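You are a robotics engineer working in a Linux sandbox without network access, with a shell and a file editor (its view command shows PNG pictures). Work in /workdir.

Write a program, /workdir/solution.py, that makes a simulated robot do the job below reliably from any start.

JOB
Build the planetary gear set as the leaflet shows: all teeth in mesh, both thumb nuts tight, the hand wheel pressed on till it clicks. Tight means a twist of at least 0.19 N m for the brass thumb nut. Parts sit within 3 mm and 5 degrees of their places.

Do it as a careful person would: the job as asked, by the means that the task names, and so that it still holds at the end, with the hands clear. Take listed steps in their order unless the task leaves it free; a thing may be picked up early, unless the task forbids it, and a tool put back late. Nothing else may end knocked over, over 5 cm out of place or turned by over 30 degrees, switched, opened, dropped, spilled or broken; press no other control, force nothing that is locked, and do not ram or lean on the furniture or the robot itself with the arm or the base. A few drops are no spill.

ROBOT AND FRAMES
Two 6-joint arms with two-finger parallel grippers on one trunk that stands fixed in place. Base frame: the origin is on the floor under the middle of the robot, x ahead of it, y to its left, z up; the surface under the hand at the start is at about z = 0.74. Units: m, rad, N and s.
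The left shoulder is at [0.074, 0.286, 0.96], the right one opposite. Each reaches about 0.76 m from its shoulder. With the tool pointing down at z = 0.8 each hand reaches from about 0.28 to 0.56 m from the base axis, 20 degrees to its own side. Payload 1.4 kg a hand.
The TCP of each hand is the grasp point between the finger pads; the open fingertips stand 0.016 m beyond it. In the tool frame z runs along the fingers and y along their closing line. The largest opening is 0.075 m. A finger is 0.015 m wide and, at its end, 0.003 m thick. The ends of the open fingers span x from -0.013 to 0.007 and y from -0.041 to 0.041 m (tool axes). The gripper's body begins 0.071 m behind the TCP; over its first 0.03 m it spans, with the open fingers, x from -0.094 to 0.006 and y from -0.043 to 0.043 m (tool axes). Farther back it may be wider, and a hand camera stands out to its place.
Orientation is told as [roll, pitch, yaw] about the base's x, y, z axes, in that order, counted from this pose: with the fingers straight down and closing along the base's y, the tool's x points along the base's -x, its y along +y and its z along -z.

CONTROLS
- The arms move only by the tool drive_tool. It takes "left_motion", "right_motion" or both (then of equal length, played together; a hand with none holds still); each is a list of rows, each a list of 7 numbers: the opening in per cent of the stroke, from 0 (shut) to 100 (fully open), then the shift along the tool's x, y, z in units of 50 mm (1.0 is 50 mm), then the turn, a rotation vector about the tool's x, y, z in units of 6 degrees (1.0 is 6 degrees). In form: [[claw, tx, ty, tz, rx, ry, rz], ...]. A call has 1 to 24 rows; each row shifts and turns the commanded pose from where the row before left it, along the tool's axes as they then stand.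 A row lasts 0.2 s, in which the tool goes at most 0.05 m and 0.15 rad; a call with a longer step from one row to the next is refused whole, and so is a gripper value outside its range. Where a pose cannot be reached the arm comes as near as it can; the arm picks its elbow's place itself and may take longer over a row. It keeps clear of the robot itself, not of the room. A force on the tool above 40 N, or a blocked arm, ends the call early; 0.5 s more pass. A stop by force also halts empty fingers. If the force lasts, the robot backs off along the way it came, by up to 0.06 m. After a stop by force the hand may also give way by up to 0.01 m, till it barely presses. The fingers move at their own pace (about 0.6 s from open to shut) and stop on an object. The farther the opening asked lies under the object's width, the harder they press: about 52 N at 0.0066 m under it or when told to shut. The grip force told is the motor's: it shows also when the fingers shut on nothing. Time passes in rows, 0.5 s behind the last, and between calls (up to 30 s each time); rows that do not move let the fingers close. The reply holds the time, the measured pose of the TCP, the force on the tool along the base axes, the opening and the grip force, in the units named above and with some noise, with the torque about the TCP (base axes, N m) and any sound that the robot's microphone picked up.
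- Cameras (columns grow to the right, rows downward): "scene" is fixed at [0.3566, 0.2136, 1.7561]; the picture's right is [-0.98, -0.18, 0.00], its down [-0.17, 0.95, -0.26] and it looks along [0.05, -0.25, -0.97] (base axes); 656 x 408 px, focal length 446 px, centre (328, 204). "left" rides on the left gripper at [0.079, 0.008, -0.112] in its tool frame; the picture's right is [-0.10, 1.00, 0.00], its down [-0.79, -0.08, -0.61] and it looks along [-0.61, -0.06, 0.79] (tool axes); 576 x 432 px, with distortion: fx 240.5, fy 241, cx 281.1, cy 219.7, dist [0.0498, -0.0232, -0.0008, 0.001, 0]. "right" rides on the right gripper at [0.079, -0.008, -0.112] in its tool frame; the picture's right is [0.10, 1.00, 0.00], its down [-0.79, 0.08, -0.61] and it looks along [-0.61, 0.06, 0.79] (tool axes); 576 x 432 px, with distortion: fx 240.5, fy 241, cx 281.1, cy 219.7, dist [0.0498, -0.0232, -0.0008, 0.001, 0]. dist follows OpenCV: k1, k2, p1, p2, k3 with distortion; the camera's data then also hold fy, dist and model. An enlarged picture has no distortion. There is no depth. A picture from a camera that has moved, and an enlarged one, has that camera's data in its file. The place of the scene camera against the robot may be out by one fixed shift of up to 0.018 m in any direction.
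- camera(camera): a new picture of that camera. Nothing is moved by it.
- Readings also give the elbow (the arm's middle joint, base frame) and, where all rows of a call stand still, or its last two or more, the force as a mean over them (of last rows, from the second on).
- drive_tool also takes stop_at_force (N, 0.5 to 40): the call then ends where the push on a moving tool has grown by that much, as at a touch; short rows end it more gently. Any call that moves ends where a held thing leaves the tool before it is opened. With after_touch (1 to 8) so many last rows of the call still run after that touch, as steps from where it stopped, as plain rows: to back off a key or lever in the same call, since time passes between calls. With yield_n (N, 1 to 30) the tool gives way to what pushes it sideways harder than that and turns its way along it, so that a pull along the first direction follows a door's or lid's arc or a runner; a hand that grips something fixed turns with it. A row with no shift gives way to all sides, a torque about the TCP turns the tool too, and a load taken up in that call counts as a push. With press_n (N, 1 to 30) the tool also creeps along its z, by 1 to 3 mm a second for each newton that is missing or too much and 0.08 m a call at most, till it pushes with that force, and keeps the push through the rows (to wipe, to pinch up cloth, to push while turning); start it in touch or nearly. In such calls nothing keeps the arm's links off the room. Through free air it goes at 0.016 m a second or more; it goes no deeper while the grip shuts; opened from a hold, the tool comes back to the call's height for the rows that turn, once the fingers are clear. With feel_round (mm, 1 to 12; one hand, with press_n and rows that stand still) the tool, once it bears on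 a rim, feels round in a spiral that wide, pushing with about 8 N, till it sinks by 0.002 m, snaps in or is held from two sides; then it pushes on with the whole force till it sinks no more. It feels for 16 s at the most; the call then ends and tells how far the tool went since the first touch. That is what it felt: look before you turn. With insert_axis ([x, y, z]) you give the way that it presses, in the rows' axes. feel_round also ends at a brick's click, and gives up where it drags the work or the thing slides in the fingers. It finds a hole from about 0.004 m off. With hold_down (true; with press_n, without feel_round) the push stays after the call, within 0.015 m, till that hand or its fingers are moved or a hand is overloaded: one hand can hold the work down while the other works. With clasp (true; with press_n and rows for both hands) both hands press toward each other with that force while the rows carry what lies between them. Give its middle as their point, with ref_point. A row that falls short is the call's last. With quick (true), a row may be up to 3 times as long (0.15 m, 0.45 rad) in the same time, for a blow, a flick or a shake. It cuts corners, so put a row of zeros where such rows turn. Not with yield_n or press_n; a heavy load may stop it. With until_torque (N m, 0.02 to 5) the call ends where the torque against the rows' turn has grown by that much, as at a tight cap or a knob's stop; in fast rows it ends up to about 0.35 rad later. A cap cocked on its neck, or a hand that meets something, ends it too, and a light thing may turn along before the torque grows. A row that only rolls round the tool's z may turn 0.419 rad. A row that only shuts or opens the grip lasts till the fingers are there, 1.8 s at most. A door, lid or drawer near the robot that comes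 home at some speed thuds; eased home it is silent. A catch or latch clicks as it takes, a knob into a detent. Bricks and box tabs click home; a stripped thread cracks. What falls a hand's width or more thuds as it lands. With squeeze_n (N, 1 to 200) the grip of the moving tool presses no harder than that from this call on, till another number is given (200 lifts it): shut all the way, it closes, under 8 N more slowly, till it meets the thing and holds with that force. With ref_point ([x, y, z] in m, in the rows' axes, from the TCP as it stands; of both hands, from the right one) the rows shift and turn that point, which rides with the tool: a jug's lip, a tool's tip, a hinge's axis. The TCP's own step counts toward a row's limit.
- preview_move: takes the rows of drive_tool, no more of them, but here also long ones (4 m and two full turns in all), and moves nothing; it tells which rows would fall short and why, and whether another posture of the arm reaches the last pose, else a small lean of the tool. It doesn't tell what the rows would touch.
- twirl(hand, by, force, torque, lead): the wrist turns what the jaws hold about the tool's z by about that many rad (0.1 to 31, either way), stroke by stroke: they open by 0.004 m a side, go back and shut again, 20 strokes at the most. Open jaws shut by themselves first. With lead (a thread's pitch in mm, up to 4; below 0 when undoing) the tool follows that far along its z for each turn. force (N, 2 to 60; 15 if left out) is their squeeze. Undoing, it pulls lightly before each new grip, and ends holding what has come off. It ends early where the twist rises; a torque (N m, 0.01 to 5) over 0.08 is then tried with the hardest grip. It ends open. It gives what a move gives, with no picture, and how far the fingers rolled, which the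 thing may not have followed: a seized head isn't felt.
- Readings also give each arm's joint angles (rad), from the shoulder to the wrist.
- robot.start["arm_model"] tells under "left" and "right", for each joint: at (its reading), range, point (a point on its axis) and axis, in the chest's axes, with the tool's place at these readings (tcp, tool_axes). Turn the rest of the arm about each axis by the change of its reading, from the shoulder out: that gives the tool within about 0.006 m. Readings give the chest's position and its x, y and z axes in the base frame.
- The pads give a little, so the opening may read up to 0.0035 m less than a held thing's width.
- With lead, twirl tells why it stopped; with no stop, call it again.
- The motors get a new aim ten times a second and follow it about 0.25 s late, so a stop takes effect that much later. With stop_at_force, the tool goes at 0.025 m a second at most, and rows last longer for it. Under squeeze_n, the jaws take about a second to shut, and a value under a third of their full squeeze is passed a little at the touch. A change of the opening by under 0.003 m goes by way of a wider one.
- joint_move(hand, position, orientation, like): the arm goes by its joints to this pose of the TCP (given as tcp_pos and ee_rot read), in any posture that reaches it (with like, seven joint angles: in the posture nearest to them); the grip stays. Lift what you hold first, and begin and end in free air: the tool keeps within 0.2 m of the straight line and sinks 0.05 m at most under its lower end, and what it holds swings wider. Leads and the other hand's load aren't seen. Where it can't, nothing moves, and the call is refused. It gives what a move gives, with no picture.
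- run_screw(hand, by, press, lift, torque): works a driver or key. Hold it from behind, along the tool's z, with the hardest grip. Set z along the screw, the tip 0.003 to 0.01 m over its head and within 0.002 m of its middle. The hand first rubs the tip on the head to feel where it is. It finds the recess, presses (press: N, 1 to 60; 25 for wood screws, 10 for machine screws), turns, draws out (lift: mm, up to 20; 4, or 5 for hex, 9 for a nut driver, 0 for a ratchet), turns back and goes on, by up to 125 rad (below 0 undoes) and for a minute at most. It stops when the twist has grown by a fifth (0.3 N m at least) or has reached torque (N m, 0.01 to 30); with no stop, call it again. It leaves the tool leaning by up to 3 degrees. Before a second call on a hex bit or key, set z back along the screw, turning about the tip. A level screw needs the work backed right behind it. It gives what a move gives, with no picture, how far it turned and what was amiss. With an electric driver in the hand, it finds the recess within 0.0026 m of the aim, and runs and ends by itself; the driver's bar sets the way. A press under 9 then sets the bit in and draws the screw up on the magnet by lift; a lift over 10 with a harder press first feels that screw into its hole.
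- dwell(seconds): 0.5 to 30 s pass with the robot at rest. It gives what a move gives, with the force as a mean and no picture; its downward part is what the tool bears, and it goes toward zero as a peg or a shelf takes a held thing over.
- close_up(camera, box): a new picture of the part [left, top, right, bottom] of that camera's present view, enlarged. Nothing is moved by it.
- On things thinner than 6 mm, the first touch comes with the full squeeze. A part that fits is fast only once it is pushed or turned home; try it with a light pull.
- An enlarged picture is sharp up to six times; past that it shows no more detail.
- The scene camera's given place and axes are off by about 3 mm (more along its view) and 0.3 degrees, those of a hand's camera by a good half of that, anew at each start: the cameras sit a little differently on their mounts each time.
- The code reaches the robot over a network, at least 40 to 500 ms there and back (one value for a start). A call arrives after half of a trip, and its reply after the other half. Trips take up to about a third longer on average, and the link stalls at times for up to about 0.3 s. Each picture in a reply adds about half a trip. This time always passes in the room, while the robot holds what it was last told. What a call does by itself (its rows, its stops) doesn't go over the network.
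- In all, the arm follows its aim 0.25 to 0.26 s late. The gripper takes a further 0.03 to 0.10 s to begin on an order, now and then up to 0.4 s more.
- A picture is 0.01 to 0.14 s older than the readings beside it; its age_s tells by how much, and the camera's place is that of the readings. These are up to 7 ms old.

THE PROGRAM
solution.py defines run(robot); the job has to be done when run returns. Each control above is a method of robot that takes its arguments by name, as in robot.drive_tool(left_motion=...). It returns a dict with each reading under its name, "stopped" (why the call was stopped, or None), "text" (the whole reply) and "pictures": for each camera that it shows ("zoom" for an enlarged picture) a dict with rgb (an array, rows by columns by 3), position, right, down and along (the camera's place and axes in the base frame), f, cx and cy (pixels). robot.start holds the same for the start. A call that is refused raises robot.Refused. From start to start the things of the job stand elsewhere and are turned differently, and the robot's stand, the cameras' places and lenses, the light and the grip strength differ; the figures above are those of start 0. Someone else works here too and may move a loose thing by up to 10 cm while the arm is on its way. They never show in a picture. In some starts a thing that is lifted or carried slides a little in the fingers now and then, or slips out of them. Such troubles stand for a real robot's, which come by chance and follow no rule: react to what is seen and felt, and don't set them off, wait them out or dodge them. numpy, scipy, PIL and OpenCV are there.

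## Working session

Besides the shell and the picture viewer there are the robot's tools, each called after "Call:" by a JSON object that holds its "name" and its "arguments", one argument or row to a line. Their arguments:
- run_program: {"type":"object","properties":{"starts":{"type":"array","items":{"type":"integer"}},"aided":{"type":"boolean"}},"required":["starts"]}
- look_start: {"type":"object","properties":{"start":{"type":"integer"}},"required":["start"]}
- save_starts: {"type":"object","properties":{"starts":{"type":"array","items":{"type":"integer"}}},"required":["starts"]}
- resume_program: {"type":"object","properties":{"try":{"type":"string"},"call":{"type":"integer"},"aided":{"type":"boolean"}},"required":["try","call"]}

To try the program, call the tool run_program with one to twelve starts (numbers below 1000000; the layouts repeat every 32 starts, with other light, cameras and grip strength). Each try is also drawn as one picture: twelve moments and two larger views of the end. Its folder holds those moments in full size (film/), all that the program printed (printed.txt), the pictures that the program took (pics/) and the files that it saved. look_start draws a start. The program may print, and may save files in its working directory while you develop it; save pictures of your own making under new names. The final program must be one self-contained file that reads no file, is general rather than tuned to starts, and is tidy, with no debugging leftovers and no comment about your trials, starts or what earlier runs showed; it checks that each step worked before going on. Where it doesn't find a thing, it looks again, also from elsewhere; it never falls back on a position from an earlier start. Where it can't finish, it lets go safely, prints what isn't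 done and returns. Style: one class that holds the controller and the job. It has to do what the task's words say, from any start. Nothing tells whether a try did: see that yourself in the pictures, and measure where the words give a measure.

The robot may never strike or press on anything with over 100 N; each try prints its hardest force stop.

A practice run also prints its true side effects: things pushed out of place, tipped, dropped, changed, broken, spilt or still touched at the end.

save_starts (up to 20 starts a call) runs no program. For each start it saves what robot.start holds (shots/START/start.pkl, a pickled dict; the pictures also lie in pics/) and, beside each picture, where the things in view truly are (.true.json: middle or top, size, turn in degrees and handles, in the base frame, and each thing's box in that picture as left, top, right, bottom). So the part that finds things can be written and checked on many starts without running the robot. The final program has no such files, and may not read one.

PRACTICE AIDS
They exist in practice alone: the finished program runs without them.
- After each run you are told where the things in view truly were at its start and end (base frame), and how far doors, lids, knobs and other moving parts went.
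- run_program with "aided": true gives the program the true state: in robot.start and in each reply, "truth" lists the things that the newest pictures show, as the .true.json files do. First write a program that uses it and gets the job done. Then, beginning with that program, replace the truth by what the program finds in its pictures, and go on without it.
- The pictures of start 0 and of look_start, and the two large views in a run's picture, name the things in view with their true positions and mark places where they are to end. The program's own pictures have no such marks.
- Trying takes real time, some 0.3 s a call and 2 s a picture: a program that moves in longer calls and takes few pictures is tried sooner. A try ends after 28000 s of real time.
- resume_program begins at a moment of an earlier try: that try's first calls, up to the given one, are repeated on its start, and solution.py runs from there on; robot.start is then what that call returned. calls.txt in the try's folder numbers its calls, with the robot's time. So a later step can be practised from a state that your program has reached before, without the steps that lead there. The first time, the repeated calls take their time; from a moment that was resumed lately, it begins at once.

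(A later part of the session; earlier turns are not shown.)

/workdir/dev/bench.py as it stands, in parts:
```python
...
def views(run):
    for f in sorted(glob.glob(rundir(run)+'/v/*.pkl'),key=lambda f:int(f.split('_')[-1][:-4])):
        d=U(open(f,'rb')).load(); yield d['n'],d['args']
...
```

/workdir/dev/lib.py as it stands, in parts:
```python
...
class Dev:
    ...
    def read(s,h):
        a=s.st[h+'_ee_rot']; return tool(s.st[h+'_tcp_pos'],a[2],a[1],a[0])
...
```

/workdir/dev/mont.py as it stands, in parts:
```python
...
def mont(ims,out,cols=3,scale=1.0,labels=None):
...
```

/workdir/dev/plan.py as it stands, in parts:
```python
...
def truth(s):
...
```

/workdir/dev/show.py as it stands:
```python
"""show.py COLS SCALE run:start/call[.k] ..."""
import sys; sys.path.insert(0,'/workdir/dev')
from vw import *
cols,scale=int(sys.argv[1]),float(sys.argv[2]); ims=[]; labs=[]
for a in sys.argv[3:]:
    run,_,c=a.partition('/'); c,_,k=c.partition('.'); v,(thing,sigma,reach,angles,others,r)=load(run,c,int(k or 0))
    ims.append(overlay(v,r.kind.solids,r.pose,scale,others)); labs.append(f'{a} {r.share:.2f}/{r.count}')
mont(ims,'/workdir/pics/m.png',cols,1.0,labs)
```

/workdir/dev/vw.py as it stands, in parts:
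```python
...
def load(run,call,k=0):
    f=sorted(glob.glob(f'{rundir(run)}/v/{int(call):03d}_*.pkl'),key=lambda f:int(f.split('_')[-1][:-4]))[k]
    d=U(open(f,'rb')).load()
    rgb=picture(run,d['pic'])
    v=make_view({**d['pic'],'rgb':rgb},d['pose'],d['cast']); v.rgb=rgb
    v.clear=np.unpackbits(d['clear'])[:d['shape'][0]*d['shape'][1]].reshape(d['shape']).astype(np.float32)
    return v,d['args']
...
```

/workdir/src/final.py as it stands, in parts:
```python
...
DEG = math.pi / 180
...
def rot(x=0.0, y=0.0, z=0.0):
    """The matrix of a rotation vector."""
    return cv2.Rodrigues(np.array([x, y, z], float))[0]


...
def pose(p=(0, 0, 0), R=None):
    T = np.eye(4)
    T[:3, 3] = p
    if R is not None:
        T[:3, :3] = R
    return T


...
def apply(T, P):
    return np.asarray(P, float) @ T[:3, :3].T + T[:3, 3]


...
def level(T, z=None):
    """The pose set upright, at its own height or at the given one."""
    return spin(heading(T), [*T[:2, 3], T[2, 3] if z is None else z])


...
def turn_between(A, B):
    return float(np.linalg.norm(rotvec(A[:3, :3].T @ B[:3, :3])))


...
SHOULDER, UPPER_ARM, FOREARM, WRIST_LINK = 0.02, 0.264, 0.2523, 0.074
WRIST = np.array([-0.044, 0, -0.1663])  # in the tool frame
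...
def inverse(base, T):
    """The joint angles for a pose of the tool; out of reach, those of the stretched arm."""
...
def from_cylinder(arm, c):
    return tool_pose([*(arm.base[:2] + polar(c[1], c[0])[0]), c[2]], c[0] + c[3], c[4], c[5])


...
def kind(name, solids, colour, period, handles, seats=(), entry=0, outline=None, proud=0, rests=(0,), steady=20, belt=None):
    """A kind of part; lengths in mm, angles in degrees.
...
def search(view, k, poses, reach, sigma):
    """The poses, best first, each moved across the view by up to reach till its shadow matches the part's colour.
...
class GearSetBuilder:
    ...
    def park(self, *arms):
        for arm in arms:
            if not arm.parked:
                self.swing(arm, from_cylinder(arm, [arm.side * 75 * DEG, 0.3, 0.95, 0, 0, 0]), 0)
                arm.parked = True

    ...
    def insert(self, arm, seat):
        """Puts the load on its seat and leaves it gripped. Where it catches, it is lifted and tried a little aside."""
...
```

View /workdir/pics/m.png

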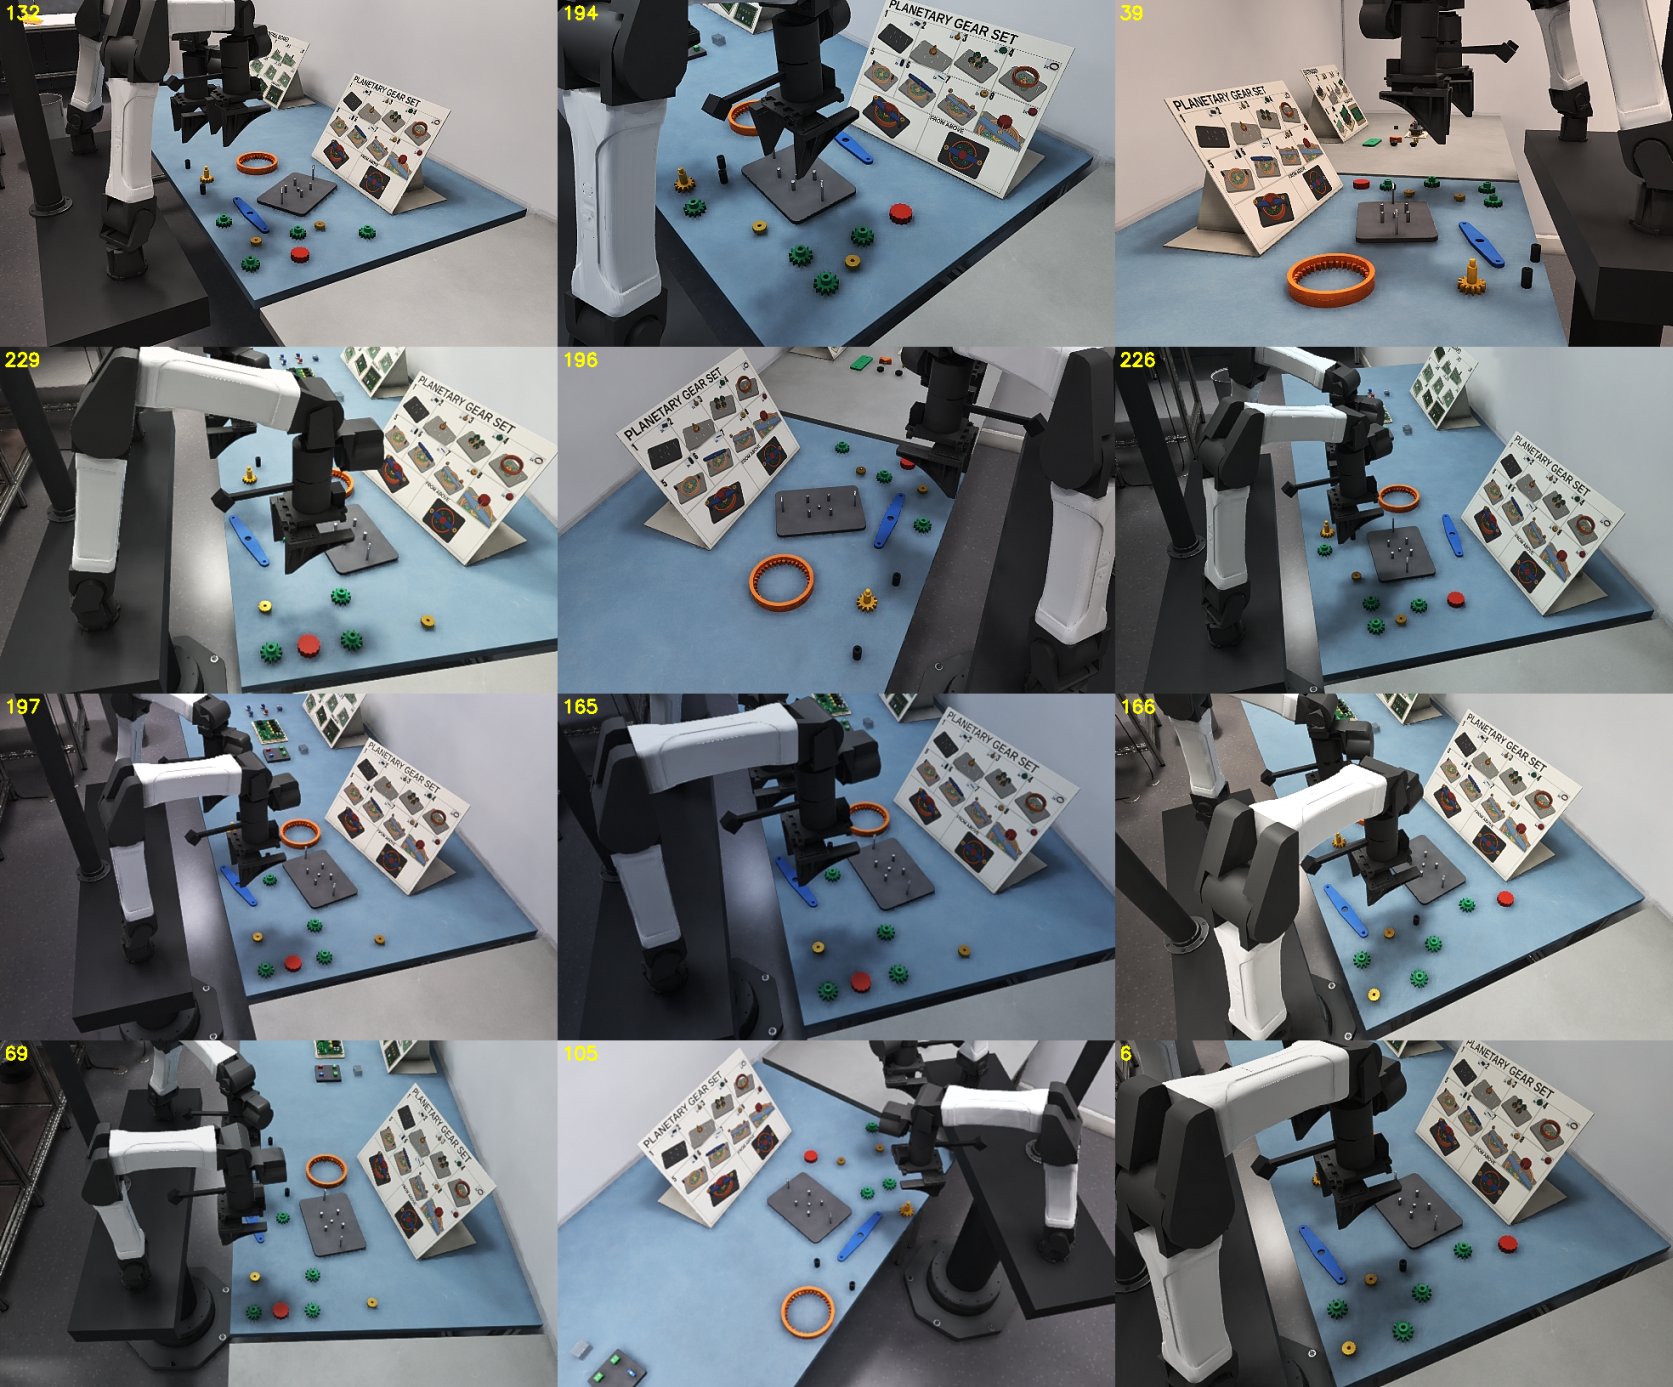

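```bash
cd /workdir; cat > dev/park.py <<'EOF'
import sys,re; sys.path.insert(0,'/workdir/dev')
from vw import *
seen={}
for f in glob.glob('/workdir/runs/*/pics/000_scene.json')+glob.glob('/workdir/shots/*/pics/*scene.json'):
    seen[int(re.search(r'(?:start|shots/)(\d+)/',f)[1])]=json.load(open(f))
def links(base,T):
    q=inverse(base,T); d=rot(z=q[0])
    sh=base+d@[SHOULDER,0,0]; el=sh+d@[UPPER_ARM*math.sin(q[1]),0,UPPER_ARM*math.cos(q[1])]
    wr=el+d@[FOREARM*math.sin(q[1]+q[2]),0,FOREARM*math.cos(q[1]+q[2])]
    P=[base-[0,0,0.08],sh,el,wr,apply(T,WRIST),apply(T,[-0.04,0,-0.04])]
    return np.vstack([np.linspace(a,b,10) for a,b in zip(P,P[1:])])
G=np.array([[x,y,0.75] for x in np.arange(0.2,0.73,0.02) for y in np.arange(-0.38,0.5,0.02)])
def hidden(eye,P):
    D=G-eye; D/=np.linalg.norm(D,axis=1)[:,None]; V=P-eye
    return (((V*V).sum(1)-(D@V.T)**2).min(1)<0.06**2)
for s,j in sorted(seen.items(),key=lambda a:a[1]['position'][2]):
    eye=np.array(j['position']); out=[]
    for side in (1,-1):
        arm=Record(base=np.array([0.06,0.3*side,0.96]))
        h={(b,r):hidden(eye,links(arm.base,from_cylinder(arm,[side*b*DEG,r,0.95,0,0,0]))).mean()*100 for b in (75,90,100,110,0,-30) for r in (0.3,0.24)}
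        if h[75,0.3]>1.5: out.append(('L' if side>0 else 'R')+' '+' '.join(f'{b}/{r}:{v:.0f}' for (b,r),v in h.items()))
    if out: print(s,eye.round(2).tolist(),*out)
EOF
python3 - <<'EOF'
exec(open('/workdir/dev/park.py').read().replace('eye.round(2).tolist()','[round(float(e),2) for e in eye]'))
EOF
python3 - <<'EOF'
import sys,glob,cv2,json,numpy as np; sys.path.insert(0,'/workdir/dev')
from vw import *
ims=[];labs=[]
for s in [160,161,162,163,4,133,198,199,200,201,10,171,172,13,174,175]:
    f=(glob.glob(f'/workdir/shots/{s}/pics/000_scene.png')+glob.glob(f'/workdir/runs/*_start{s}/pics/000_scene.png'))[0]
    ims.append(np.uint8(255*(cv2.imread(f)/255)**0.7)); labs.append(str(s%32))
mont(ims,'/workdir/pics/m.png',4,0.62,labs)
EOF
```

```text
194 [0.07, -0.64, 1.38] R 75/0.3:54 75/0.24:52 90/0.3:14 90/0.24:14 100/0.3:1 100/0.24:2 110/0.3:0 110/0.24:1 0/0.3:51 0/0.24:52 -30/0.3:35 -30/0.24:33
132 [-0.01, -1.03, 1.39] R 75/0.3:71 75/0.24:55 90/0.3:31 90/0.24:22 100/0.3:3 100/0.24:3 110/0.3:2 110/0.24:3 0/0.3:24 0/0.24:28 -30/0.3:19 -30/0.24:18
```

View /workdir/pics/m.png

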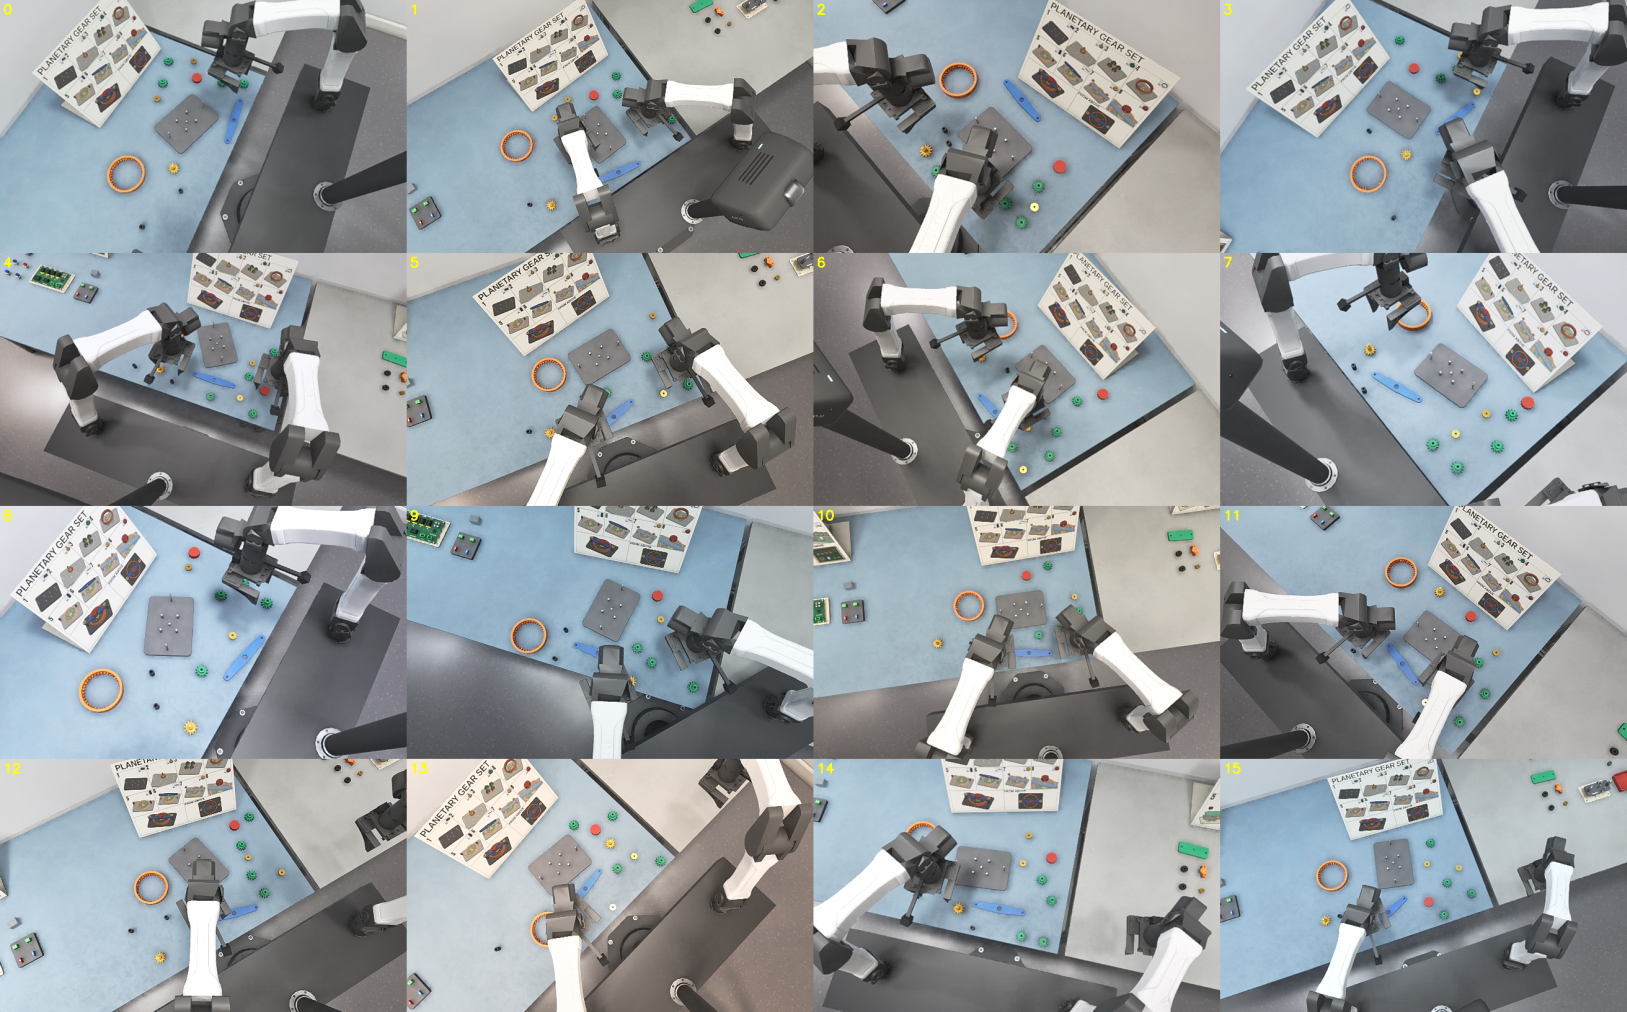

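```bash
cd /workdir; python3 - <<'EOF'
import glob,re,collections
tot=collections.Counter(); slips=[]
for d in sorted(glob.glob('runs/0[12]*')):
    try: L=open(d+'/log.txt').read().splitlines()
    except: continue
    last=None; per=collections.Counter()
    for i,l in enumerate(L):
        m=re.match(r'\[(\d+)-(\d+)\] (pick|take) (\w+ ?\w*?) (.*)',l)
        if m:
            if m[3]=='take' or 'take' not in L[i-1]: tot[m[4].split()[0]]+=1
            last=m
        m=re.match(r'\s+\[(\d+)\] !! stopped in row (\d+).*left the tool',l)
        if m and last: print(d[5:],'call',m[1],'row',m[2],'| after',int(m[1])-int(last[2]),last[3],last[4],last[5][:40])
print(tot)
EOF
```

```text
020_start1 call 442 row 9 | after 69 pick ring gear left tilt 0 cost 0.5 w 6.9 cpu 2.0
023_start1 call 532 row 7 | after 163 pick planet gear right tilt 30 cost 9.0 w 16.4 cpu 1.0
024_start1 call 673 row 1 | after 22 pick thumb nut left tilt 40 cost 8.1 w 24.4 cpu 0.6
024_start14 call 150 row 8 | after 1 pick sun gear left tilt 0 cost 0.0 w 13.5 cpu 0.9
025_start14 call 683 row 7 | after 1 pick thumb nut right tilt 40 cost 8.3 w 24.4 cpu 0.7
025_start42 call 711 row 11 | after 1 pick thumb nut right tilt 0 cost 3.4 w 24.3 cpu 0.8
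028_start100 call 804 row 1 | after 22 pick thumb nut right tilt 20 cost 8.0 w 24.2 cpu 0.5
028_start105 call 163 row 7 | after 1 pick thumb nut right tilt 20 cost 8.0 w 24.6 cpu 0.4
028_start105 call 299 row 10 | after 1 take planet gear lean 179 (0, None, 50) cost 41.4 w 38.4 
028_start105 call 841 row 14 | after 1 take thumb nut lean 91 (1, None, 45) cost 3.4 w 24.5 cp
028_start107 call 606 row 15 | after 1 take hand wheel lean 90 (0, None, -35) cost 2.9 w 39.9 c
028_start110 call 304 row 1 | after 29 take thumb nut lean 179 (1, None, 50) cost 42.2 w 24.3 
029_start129 call 758 row 10 | after 1 pick thumb nut left tilt 0 cost 0.0 w 24.4 cpu 0.8
029_start130 call 108 row 8 | after 1 pick thumb nut right tilt 0 cost 0.1 w 24.3 cpu 0.7
029_start130 call 155 row 7 | after 1 take thumb nut lean 179 (0, None, 50) cost 41.4 w 24.5 
029_start130 call 207 row 7 | after 1 take thumb nut lean 91 (0, None, 50) cost 3.2 w 24.5 cp
029_start130 call 247 row 1 | after 1 take thumb nut lean 180 (1, None, 50) cost 43.2 w 23.2 
029_start130 call 963 row 10 | after 1 pick thumb nut right tilt 0 cost 2.1 w 24.2 cpu 0.6
029_start137 call 676 row 7 | after 1 take thumb nut lean 180 (0, None, 50) cost 41.4 w 24.3 
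029_start140 call 341 row 12 | after 1 pick planet gear left tilt 0 cost 3.1 w 16.6 cpu 1.1
029_start142 call 390 row 1 | after 4 pick ring gear left tilt 0 cost 3.1 w 6.9 cpu 4.0
Counter({'planet': 289, 'thumb': 150, 'spacer': 132, 'sun': 96, 'ring': 88, 'bridge': 84, 'hand': 57})
```

```bash
cd /workdir; cat > dev/slides2.py <<'EOF'
import sys; sys.path.insert(0,'/workdir/dev')
from bench import *
for d in sorted(glob.glob('/workdir/runs/02[3-9]*')):
    run=f"{int(d.split('/')[-1][:3])}:{d.split('start')[-1]}"
    prev=None
    try:
        for n,(thing,sigma,reach,_,others,r) in views(run):
            if sigma is None: continue
            if sigma[0]==2:
                dd=(r.pose-thing.pose)[:3,3]*1e3; a=turn_between(level(r.pose),r.pose)/DEG; tl=math.acos(min(1,r.pose[:3,2]@thing.pose[:3,2]))/DEG
                if prev and (np.linalg.norm(dd)>2.2 or tl>4): print(run,n,thing.kind.name[:6],f'{r.share:.2f}/{r.count}',dd,'tilt %.1f'%tl,'since',n-prev)
                prev=n
            elif thing.kind.name!='plate': prev=None
    except Exception as e: print(run,'ERR',e)
EOF
timeout 500 python3 dev/slides2.py | head -70
```

```text
24:15 400 spacer 0.81/50 [ 4.9 -2.3 -0.1] tilt 1.1 since 2
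24:15 403 spacer 0.94/59 [ 3.9 -1.4  0.3] tilt 1.3 since 3
24:39 429 spacer 0.68/67 [ 9.  -9.9 -0.7] tilt 3.0 since 3
28:100 597 planet 0.83/172 [-3.2 -1.5  0.4] tilt 0.2 since 2
28:105 899 thumb  0.84/143 [-0.7 -1.  -0.9] tilt 4.2 since 2
28:107 580 hand w 0.69/88 [ 1.  0. -0.] tilt 4.0 since 2
28:107 924 planet 0.74/155 [-3.1 -0.9  0.3] tilt 1.6 since 2
```

```bash
cd /workdir; python3 dev/show.py 4 0.7 29:130/128 29:130/980 29:130/995 29:131/616 29:131/625 29:131/673 29:138/533 29:138/555 29:142/498 29:142/509 29:142/531 29:132/99; sed -n 285,300p runs/029_start142/log.txt | cut -c1-200; grep -n "thumb nut" runs/029_start131/truth.txt | wc -l; python3 - <<'EOF'
import json
for l in open('/workdir/runs/029_start131/truth.txt'):
    n,c,t=json.loads(l); t=t if isinstance(t,list) else t['things']
    if 600<n<770: print(n,[(x['centre'],x['tilt']) for x in t if 'nut' in x['name']],end='; ')
EOF
```

```text
   [564] FALLEN spacer sleeve 0.54/61 at (364.2 113.5 758.6 yaw -0.0 lean 2.4) low 758.3 TRUE [-9.6 -2.  -6.5] tilt 0
   [566] spacer sleeve 0.52/63 d [-1.3  0.9 -1.5] r [ 0.1  0.1 -0. ] at (363.0 114.5 757.1 yaw -0.0 lean 0.2) TRUE [-8.  -2.4 -4.9] tilt 0
   [566] FALLEN spacer sleeve 0.93/96 at (365.1 120.4 750.7 yaw -0.0 lean 2.4) low 750.4 TRUE [-10.5  -8.9   1.5] tilt 0
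   [570] spacer sleeve 0.87/118 d [ 1.3  2.5 -1.1] r [-0.1  0.1 -0. ] at (364.3 117.0 755.9 yaw -0.0 lean 0.1) TRUE [-9.3 -5.  -3.8] tilt 0
   [574] spacer sleeve 0.69/94 d [ 0.8 -0.3 -1.4] r [ 0.2 -0.1  0. ] at (365.1 116.7 754.5 yaw -0.0 lean 0.2) TRUE [-10.1  -4.7  -2.4] tilt 0
   [577] spacer sleeve 0.75/86 d [ 0.4  0.1 -1.4] r [-0.   0.2  0. ] at (365.5 116.9 753.1 yaw 60.0 lean 0.2) TRUE [-10.5  -4.9  -1. ] tilt 0
[577-578] settle err [-0.4 -1.2 -3.3] 0.5 lead [-2.2 -0.2  4.3] cpu 0.0
[578-580] descend err [0.9 0.5 0.7] 0.4 lead [-3.8 -0.4  1.7] cpu 0.0
[580-583] settle err [ 0.5  0.6 -0.2] 0.4 lead [-3.1  1.5  3.3] cpu 0.0
   [586] spacer sleeve 0.87/81 d [ 0.5  1.4 -0.3] r [-0.  0.  0.] at (367.0 117.3 763.7 yaw 60.0 lean 0.3) TRUE [-11.1  -5.4  -0.5] tilt 0
[574-586] take spacer sleeve lean 0 (1, 0, 30) cost 12.0 w 14.9 cpu 0.3
[564-586] pick spacer sleeve right tilt 30 cost 12.0 w 14.9 cpu 3.7
STATE 586 t 1109.0 22:49:48
   [588] spacer sleeve 0.99/92 d [ 0.2  0.1 -0.5] r [ 0.2  0.3 -0. ] at (360.1 214.9 812.4 yaw 60.1 lean 0.2) TRUE [-10.1  -6.9  -0.2] tilt 0
[589-592] descend err [0.4 0.3 3.7] 0.1 lead [-4.6  1.2  1.2] cpu 0.0
[586-595] put_down (357.9 214.8 740.0 yaw 60.2 lean 0.3) tool [  0.4 -29.4  -0.3] r 595 cpu 0.1
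261
605 [([0.339, -0.233, 0.747], 0), ([0.463, -0.343, 0.762], 1)]; 612 [([0.339, -0.233, 0.747], 0), ([0.104, -0.18, 0.01], 42)]; 613 [([0.339, -0.233, 0.747], 0), ([0.104, -0.18, 0.01], 42)]; 614 [([0.339, -0.233, 0.747], 0), ([0.104, -0.18, 0.01], 42)]; 616 [([0.339, -0.233, 0.747], 0), ([0.104, -0.18, 0.01], 42)]; 621 [([0.339, -0.233, 0.747], 0), ([0.104, -0.18, 0.01], 42)]; 622 [([0.339, -0.233, 0.747], 0), ([0.104, -0.18, 0.01], 42)]; 623 [([0.339, -0.233, 0.747], 0), ([0.104, -0.18, 0.01], 42)]; 625 [([0.339, -0.233, 0.747], 0), ([0.104, -0.18, 0.01], 42)]; 627 [([0.339, -0.233, 0.747], 0), ([0.104, -0.18, 0.01], 42)]; 632 [([0.339, -0.233, 0.747], 0), ([0.104, -0.18, 0.01], 42)]; 633 [([0.339, -0.233, 0.747], 0), ([0.104, -0.18, 0.01], 42)]; 634 [([0.339, -0.233, 0.747], 0), ([0.104, -0.18, 0.01], 42)]; 636 [([0.339, -0.233, 0.747], 0), ([0.104, -0.18, 0.01], 42)]; 638 [([0.339, -0.233, 0.747], 0), ([0.104, -0.18, 0.01], 42)]; 641 [([0.339, -0.233, 0.747], 0), ([0.104, -0.18, 0.01], 42)]; 655 [([0.339, -0.233, 0.747], 0), ([0.104, -0.18, 0.01], 42)]; 656 [([0.339, -0.233, 0.747], 0), ([0.104, -0.18, 0.01], 42)]; 657 [([0.339, -0.233, 0.747], 0), ([0.104, -0.18, 0.01], 42)]; 659 [([0.339, -0.233, 0.747], 0), ([0.104, -0.18, 0.01], 42)]; 663 [([0.339, -0.233, 0.747], 0), ([0.104, -0.18, 0.01], 42)]; 669 [([0.339, -0.233, 0.747], 0), ([0.104, -0.18, 0.01], 42)]; 670 [([0.339, -0.233, 0.747], 0), ([0.104, -0.18, 0.01], 42)]; 671 [([0.339, -0.233, 0.747], 0), ([0.104, -0.18, 0.01], 42)]; 673 [([0.339, -0.233, 0.747], 0), ([0.104, -0.18, 0.01], 42)]; 677 [([0.339, -0.233, 0.747], 0), ([0.104, -0.18, 0.01], 42)]; 683 [([0.339, -0.233, 0.747], 0), ([0.104, -0.18, 0.01], 42)]; 684 [([0.339, -0.233, 0.747], 0), ([0.104, -0.18, 0.01], 42)]; 685 [([0.339, -0.233, 0.747], 0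), ([0.104, -0.18, 0.01], 42)]; 687 [([0.339, -0.233, 0.747], 0), ([0.104, -0.18, 0.01], 42)]; 692 [([0.339, -0.233, 0.747], 0), ([0.104, -0.18, 0.01], 42)]; 693 [([0.339, -0.233, 0.747], 0), ([0.104, -0.18, 0.01], 42)]; 694 [([0.339, -0.233, 0.747], 0), ([0.104, -0.18, 0.01], 42)]; 696 [([0.339, -0.233, 0.747], 0), ([0.104, -0.18, 0.01], 42)]; 701 [([0.339, -0.233, 0.747], 0), ([0.104, -0.18, 0.01], 42)]; 702 [([0.339, -0.233, 0.747], 0), ([0.104, -0.18, 0.01], 42)]; 703 [([0.339, -0.233, 0.747], 0), ([0.104, -0.18, 0.01], 42)]; 705 [([0.339, -0.233, 0.747], 0), ([0.104, -0.18, 0.01], 42)]; 709 [([0.339, -0.233, 0.747], 0), ([0.104, -0.18, 0.01], 42)]; 715 [([0.339, -0.233, 0.747], 0), ([0.104, -0.18, 0.01], 42)]; 716 [([0.339, -0.233, 0.747], 0), ([0.104, -0.18, 0.01], 42)]; 717 [([0.339, -0.233, 0.747], 0), ([0.104, -0.18, 0.01], 42)]; 719 [([0.339, -0.233, 0.747], 0), ([0.104, -0.18, 0.01], 42)]; 723 [([0.339, -0.233, 0.747], 0), ([0.104, -0.18, 0.01], 42)]; 729 [([0.339, -0.233, 0.747], 0), ([0.104, -0.18, 0.01], 42)]; 730 [([0.339, -0.233, 0.747], 0), ([0.104, -0.18, 0.01], 42)]; 731 [([0.339, -0.233, 0.747], 0), ([0.104, -0.18, 0.01], 42)]; 733 [([0.339, -0.233, 0.747], 0), ([0.104, -0.18, 0.01], 42)]; 735 [([0.339, -0.233, 0.747], 0), ([0.104, -0.18, 0.01], 42)]; 740 [([0.339, -0.233, 0.747], 0), ([0.104, -0.18, 0.01], 42)]; 741 [([0.339, -0.233, 0.747], 0), ([0.104, -0.18, 0.01], 42)]; 742 [([0.339, -0.233, 0.747], 0), ([0.104, -0.18, 0.01], 42)]; 744 [([0.339, -0.233, 0.747], 0), ([0.104, -0.18, 0.01], 42)]; 746 [([0.339, -0.233, 0.747], 0), ([0.104, -0.18, 0.01], 42)]; 749 [([0.339, -0.233, 0.747], 0), ([0.104, -0.18, 0.01], 42)]; 761 [([0.339, -0.233, 0.747], 0), ([0.104, -0.18, 0.01], 42)]; 762 [([0.339, -0.233, 0.747], 0), ([0.104, -0.18, 0.01], 42)]; 763 [([0.339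, -0.233, 0.747], 0), ([0.104, -0.18, 0.01], 42)]; 765 [([0.339, -0.233, 0.747], 0), ([0.104, -0.18, 0.01], 42)]; 767 [([0.339, -0.233, 0.747], 0), ([0.104, -0.18, 0.01], 42)]; 
```

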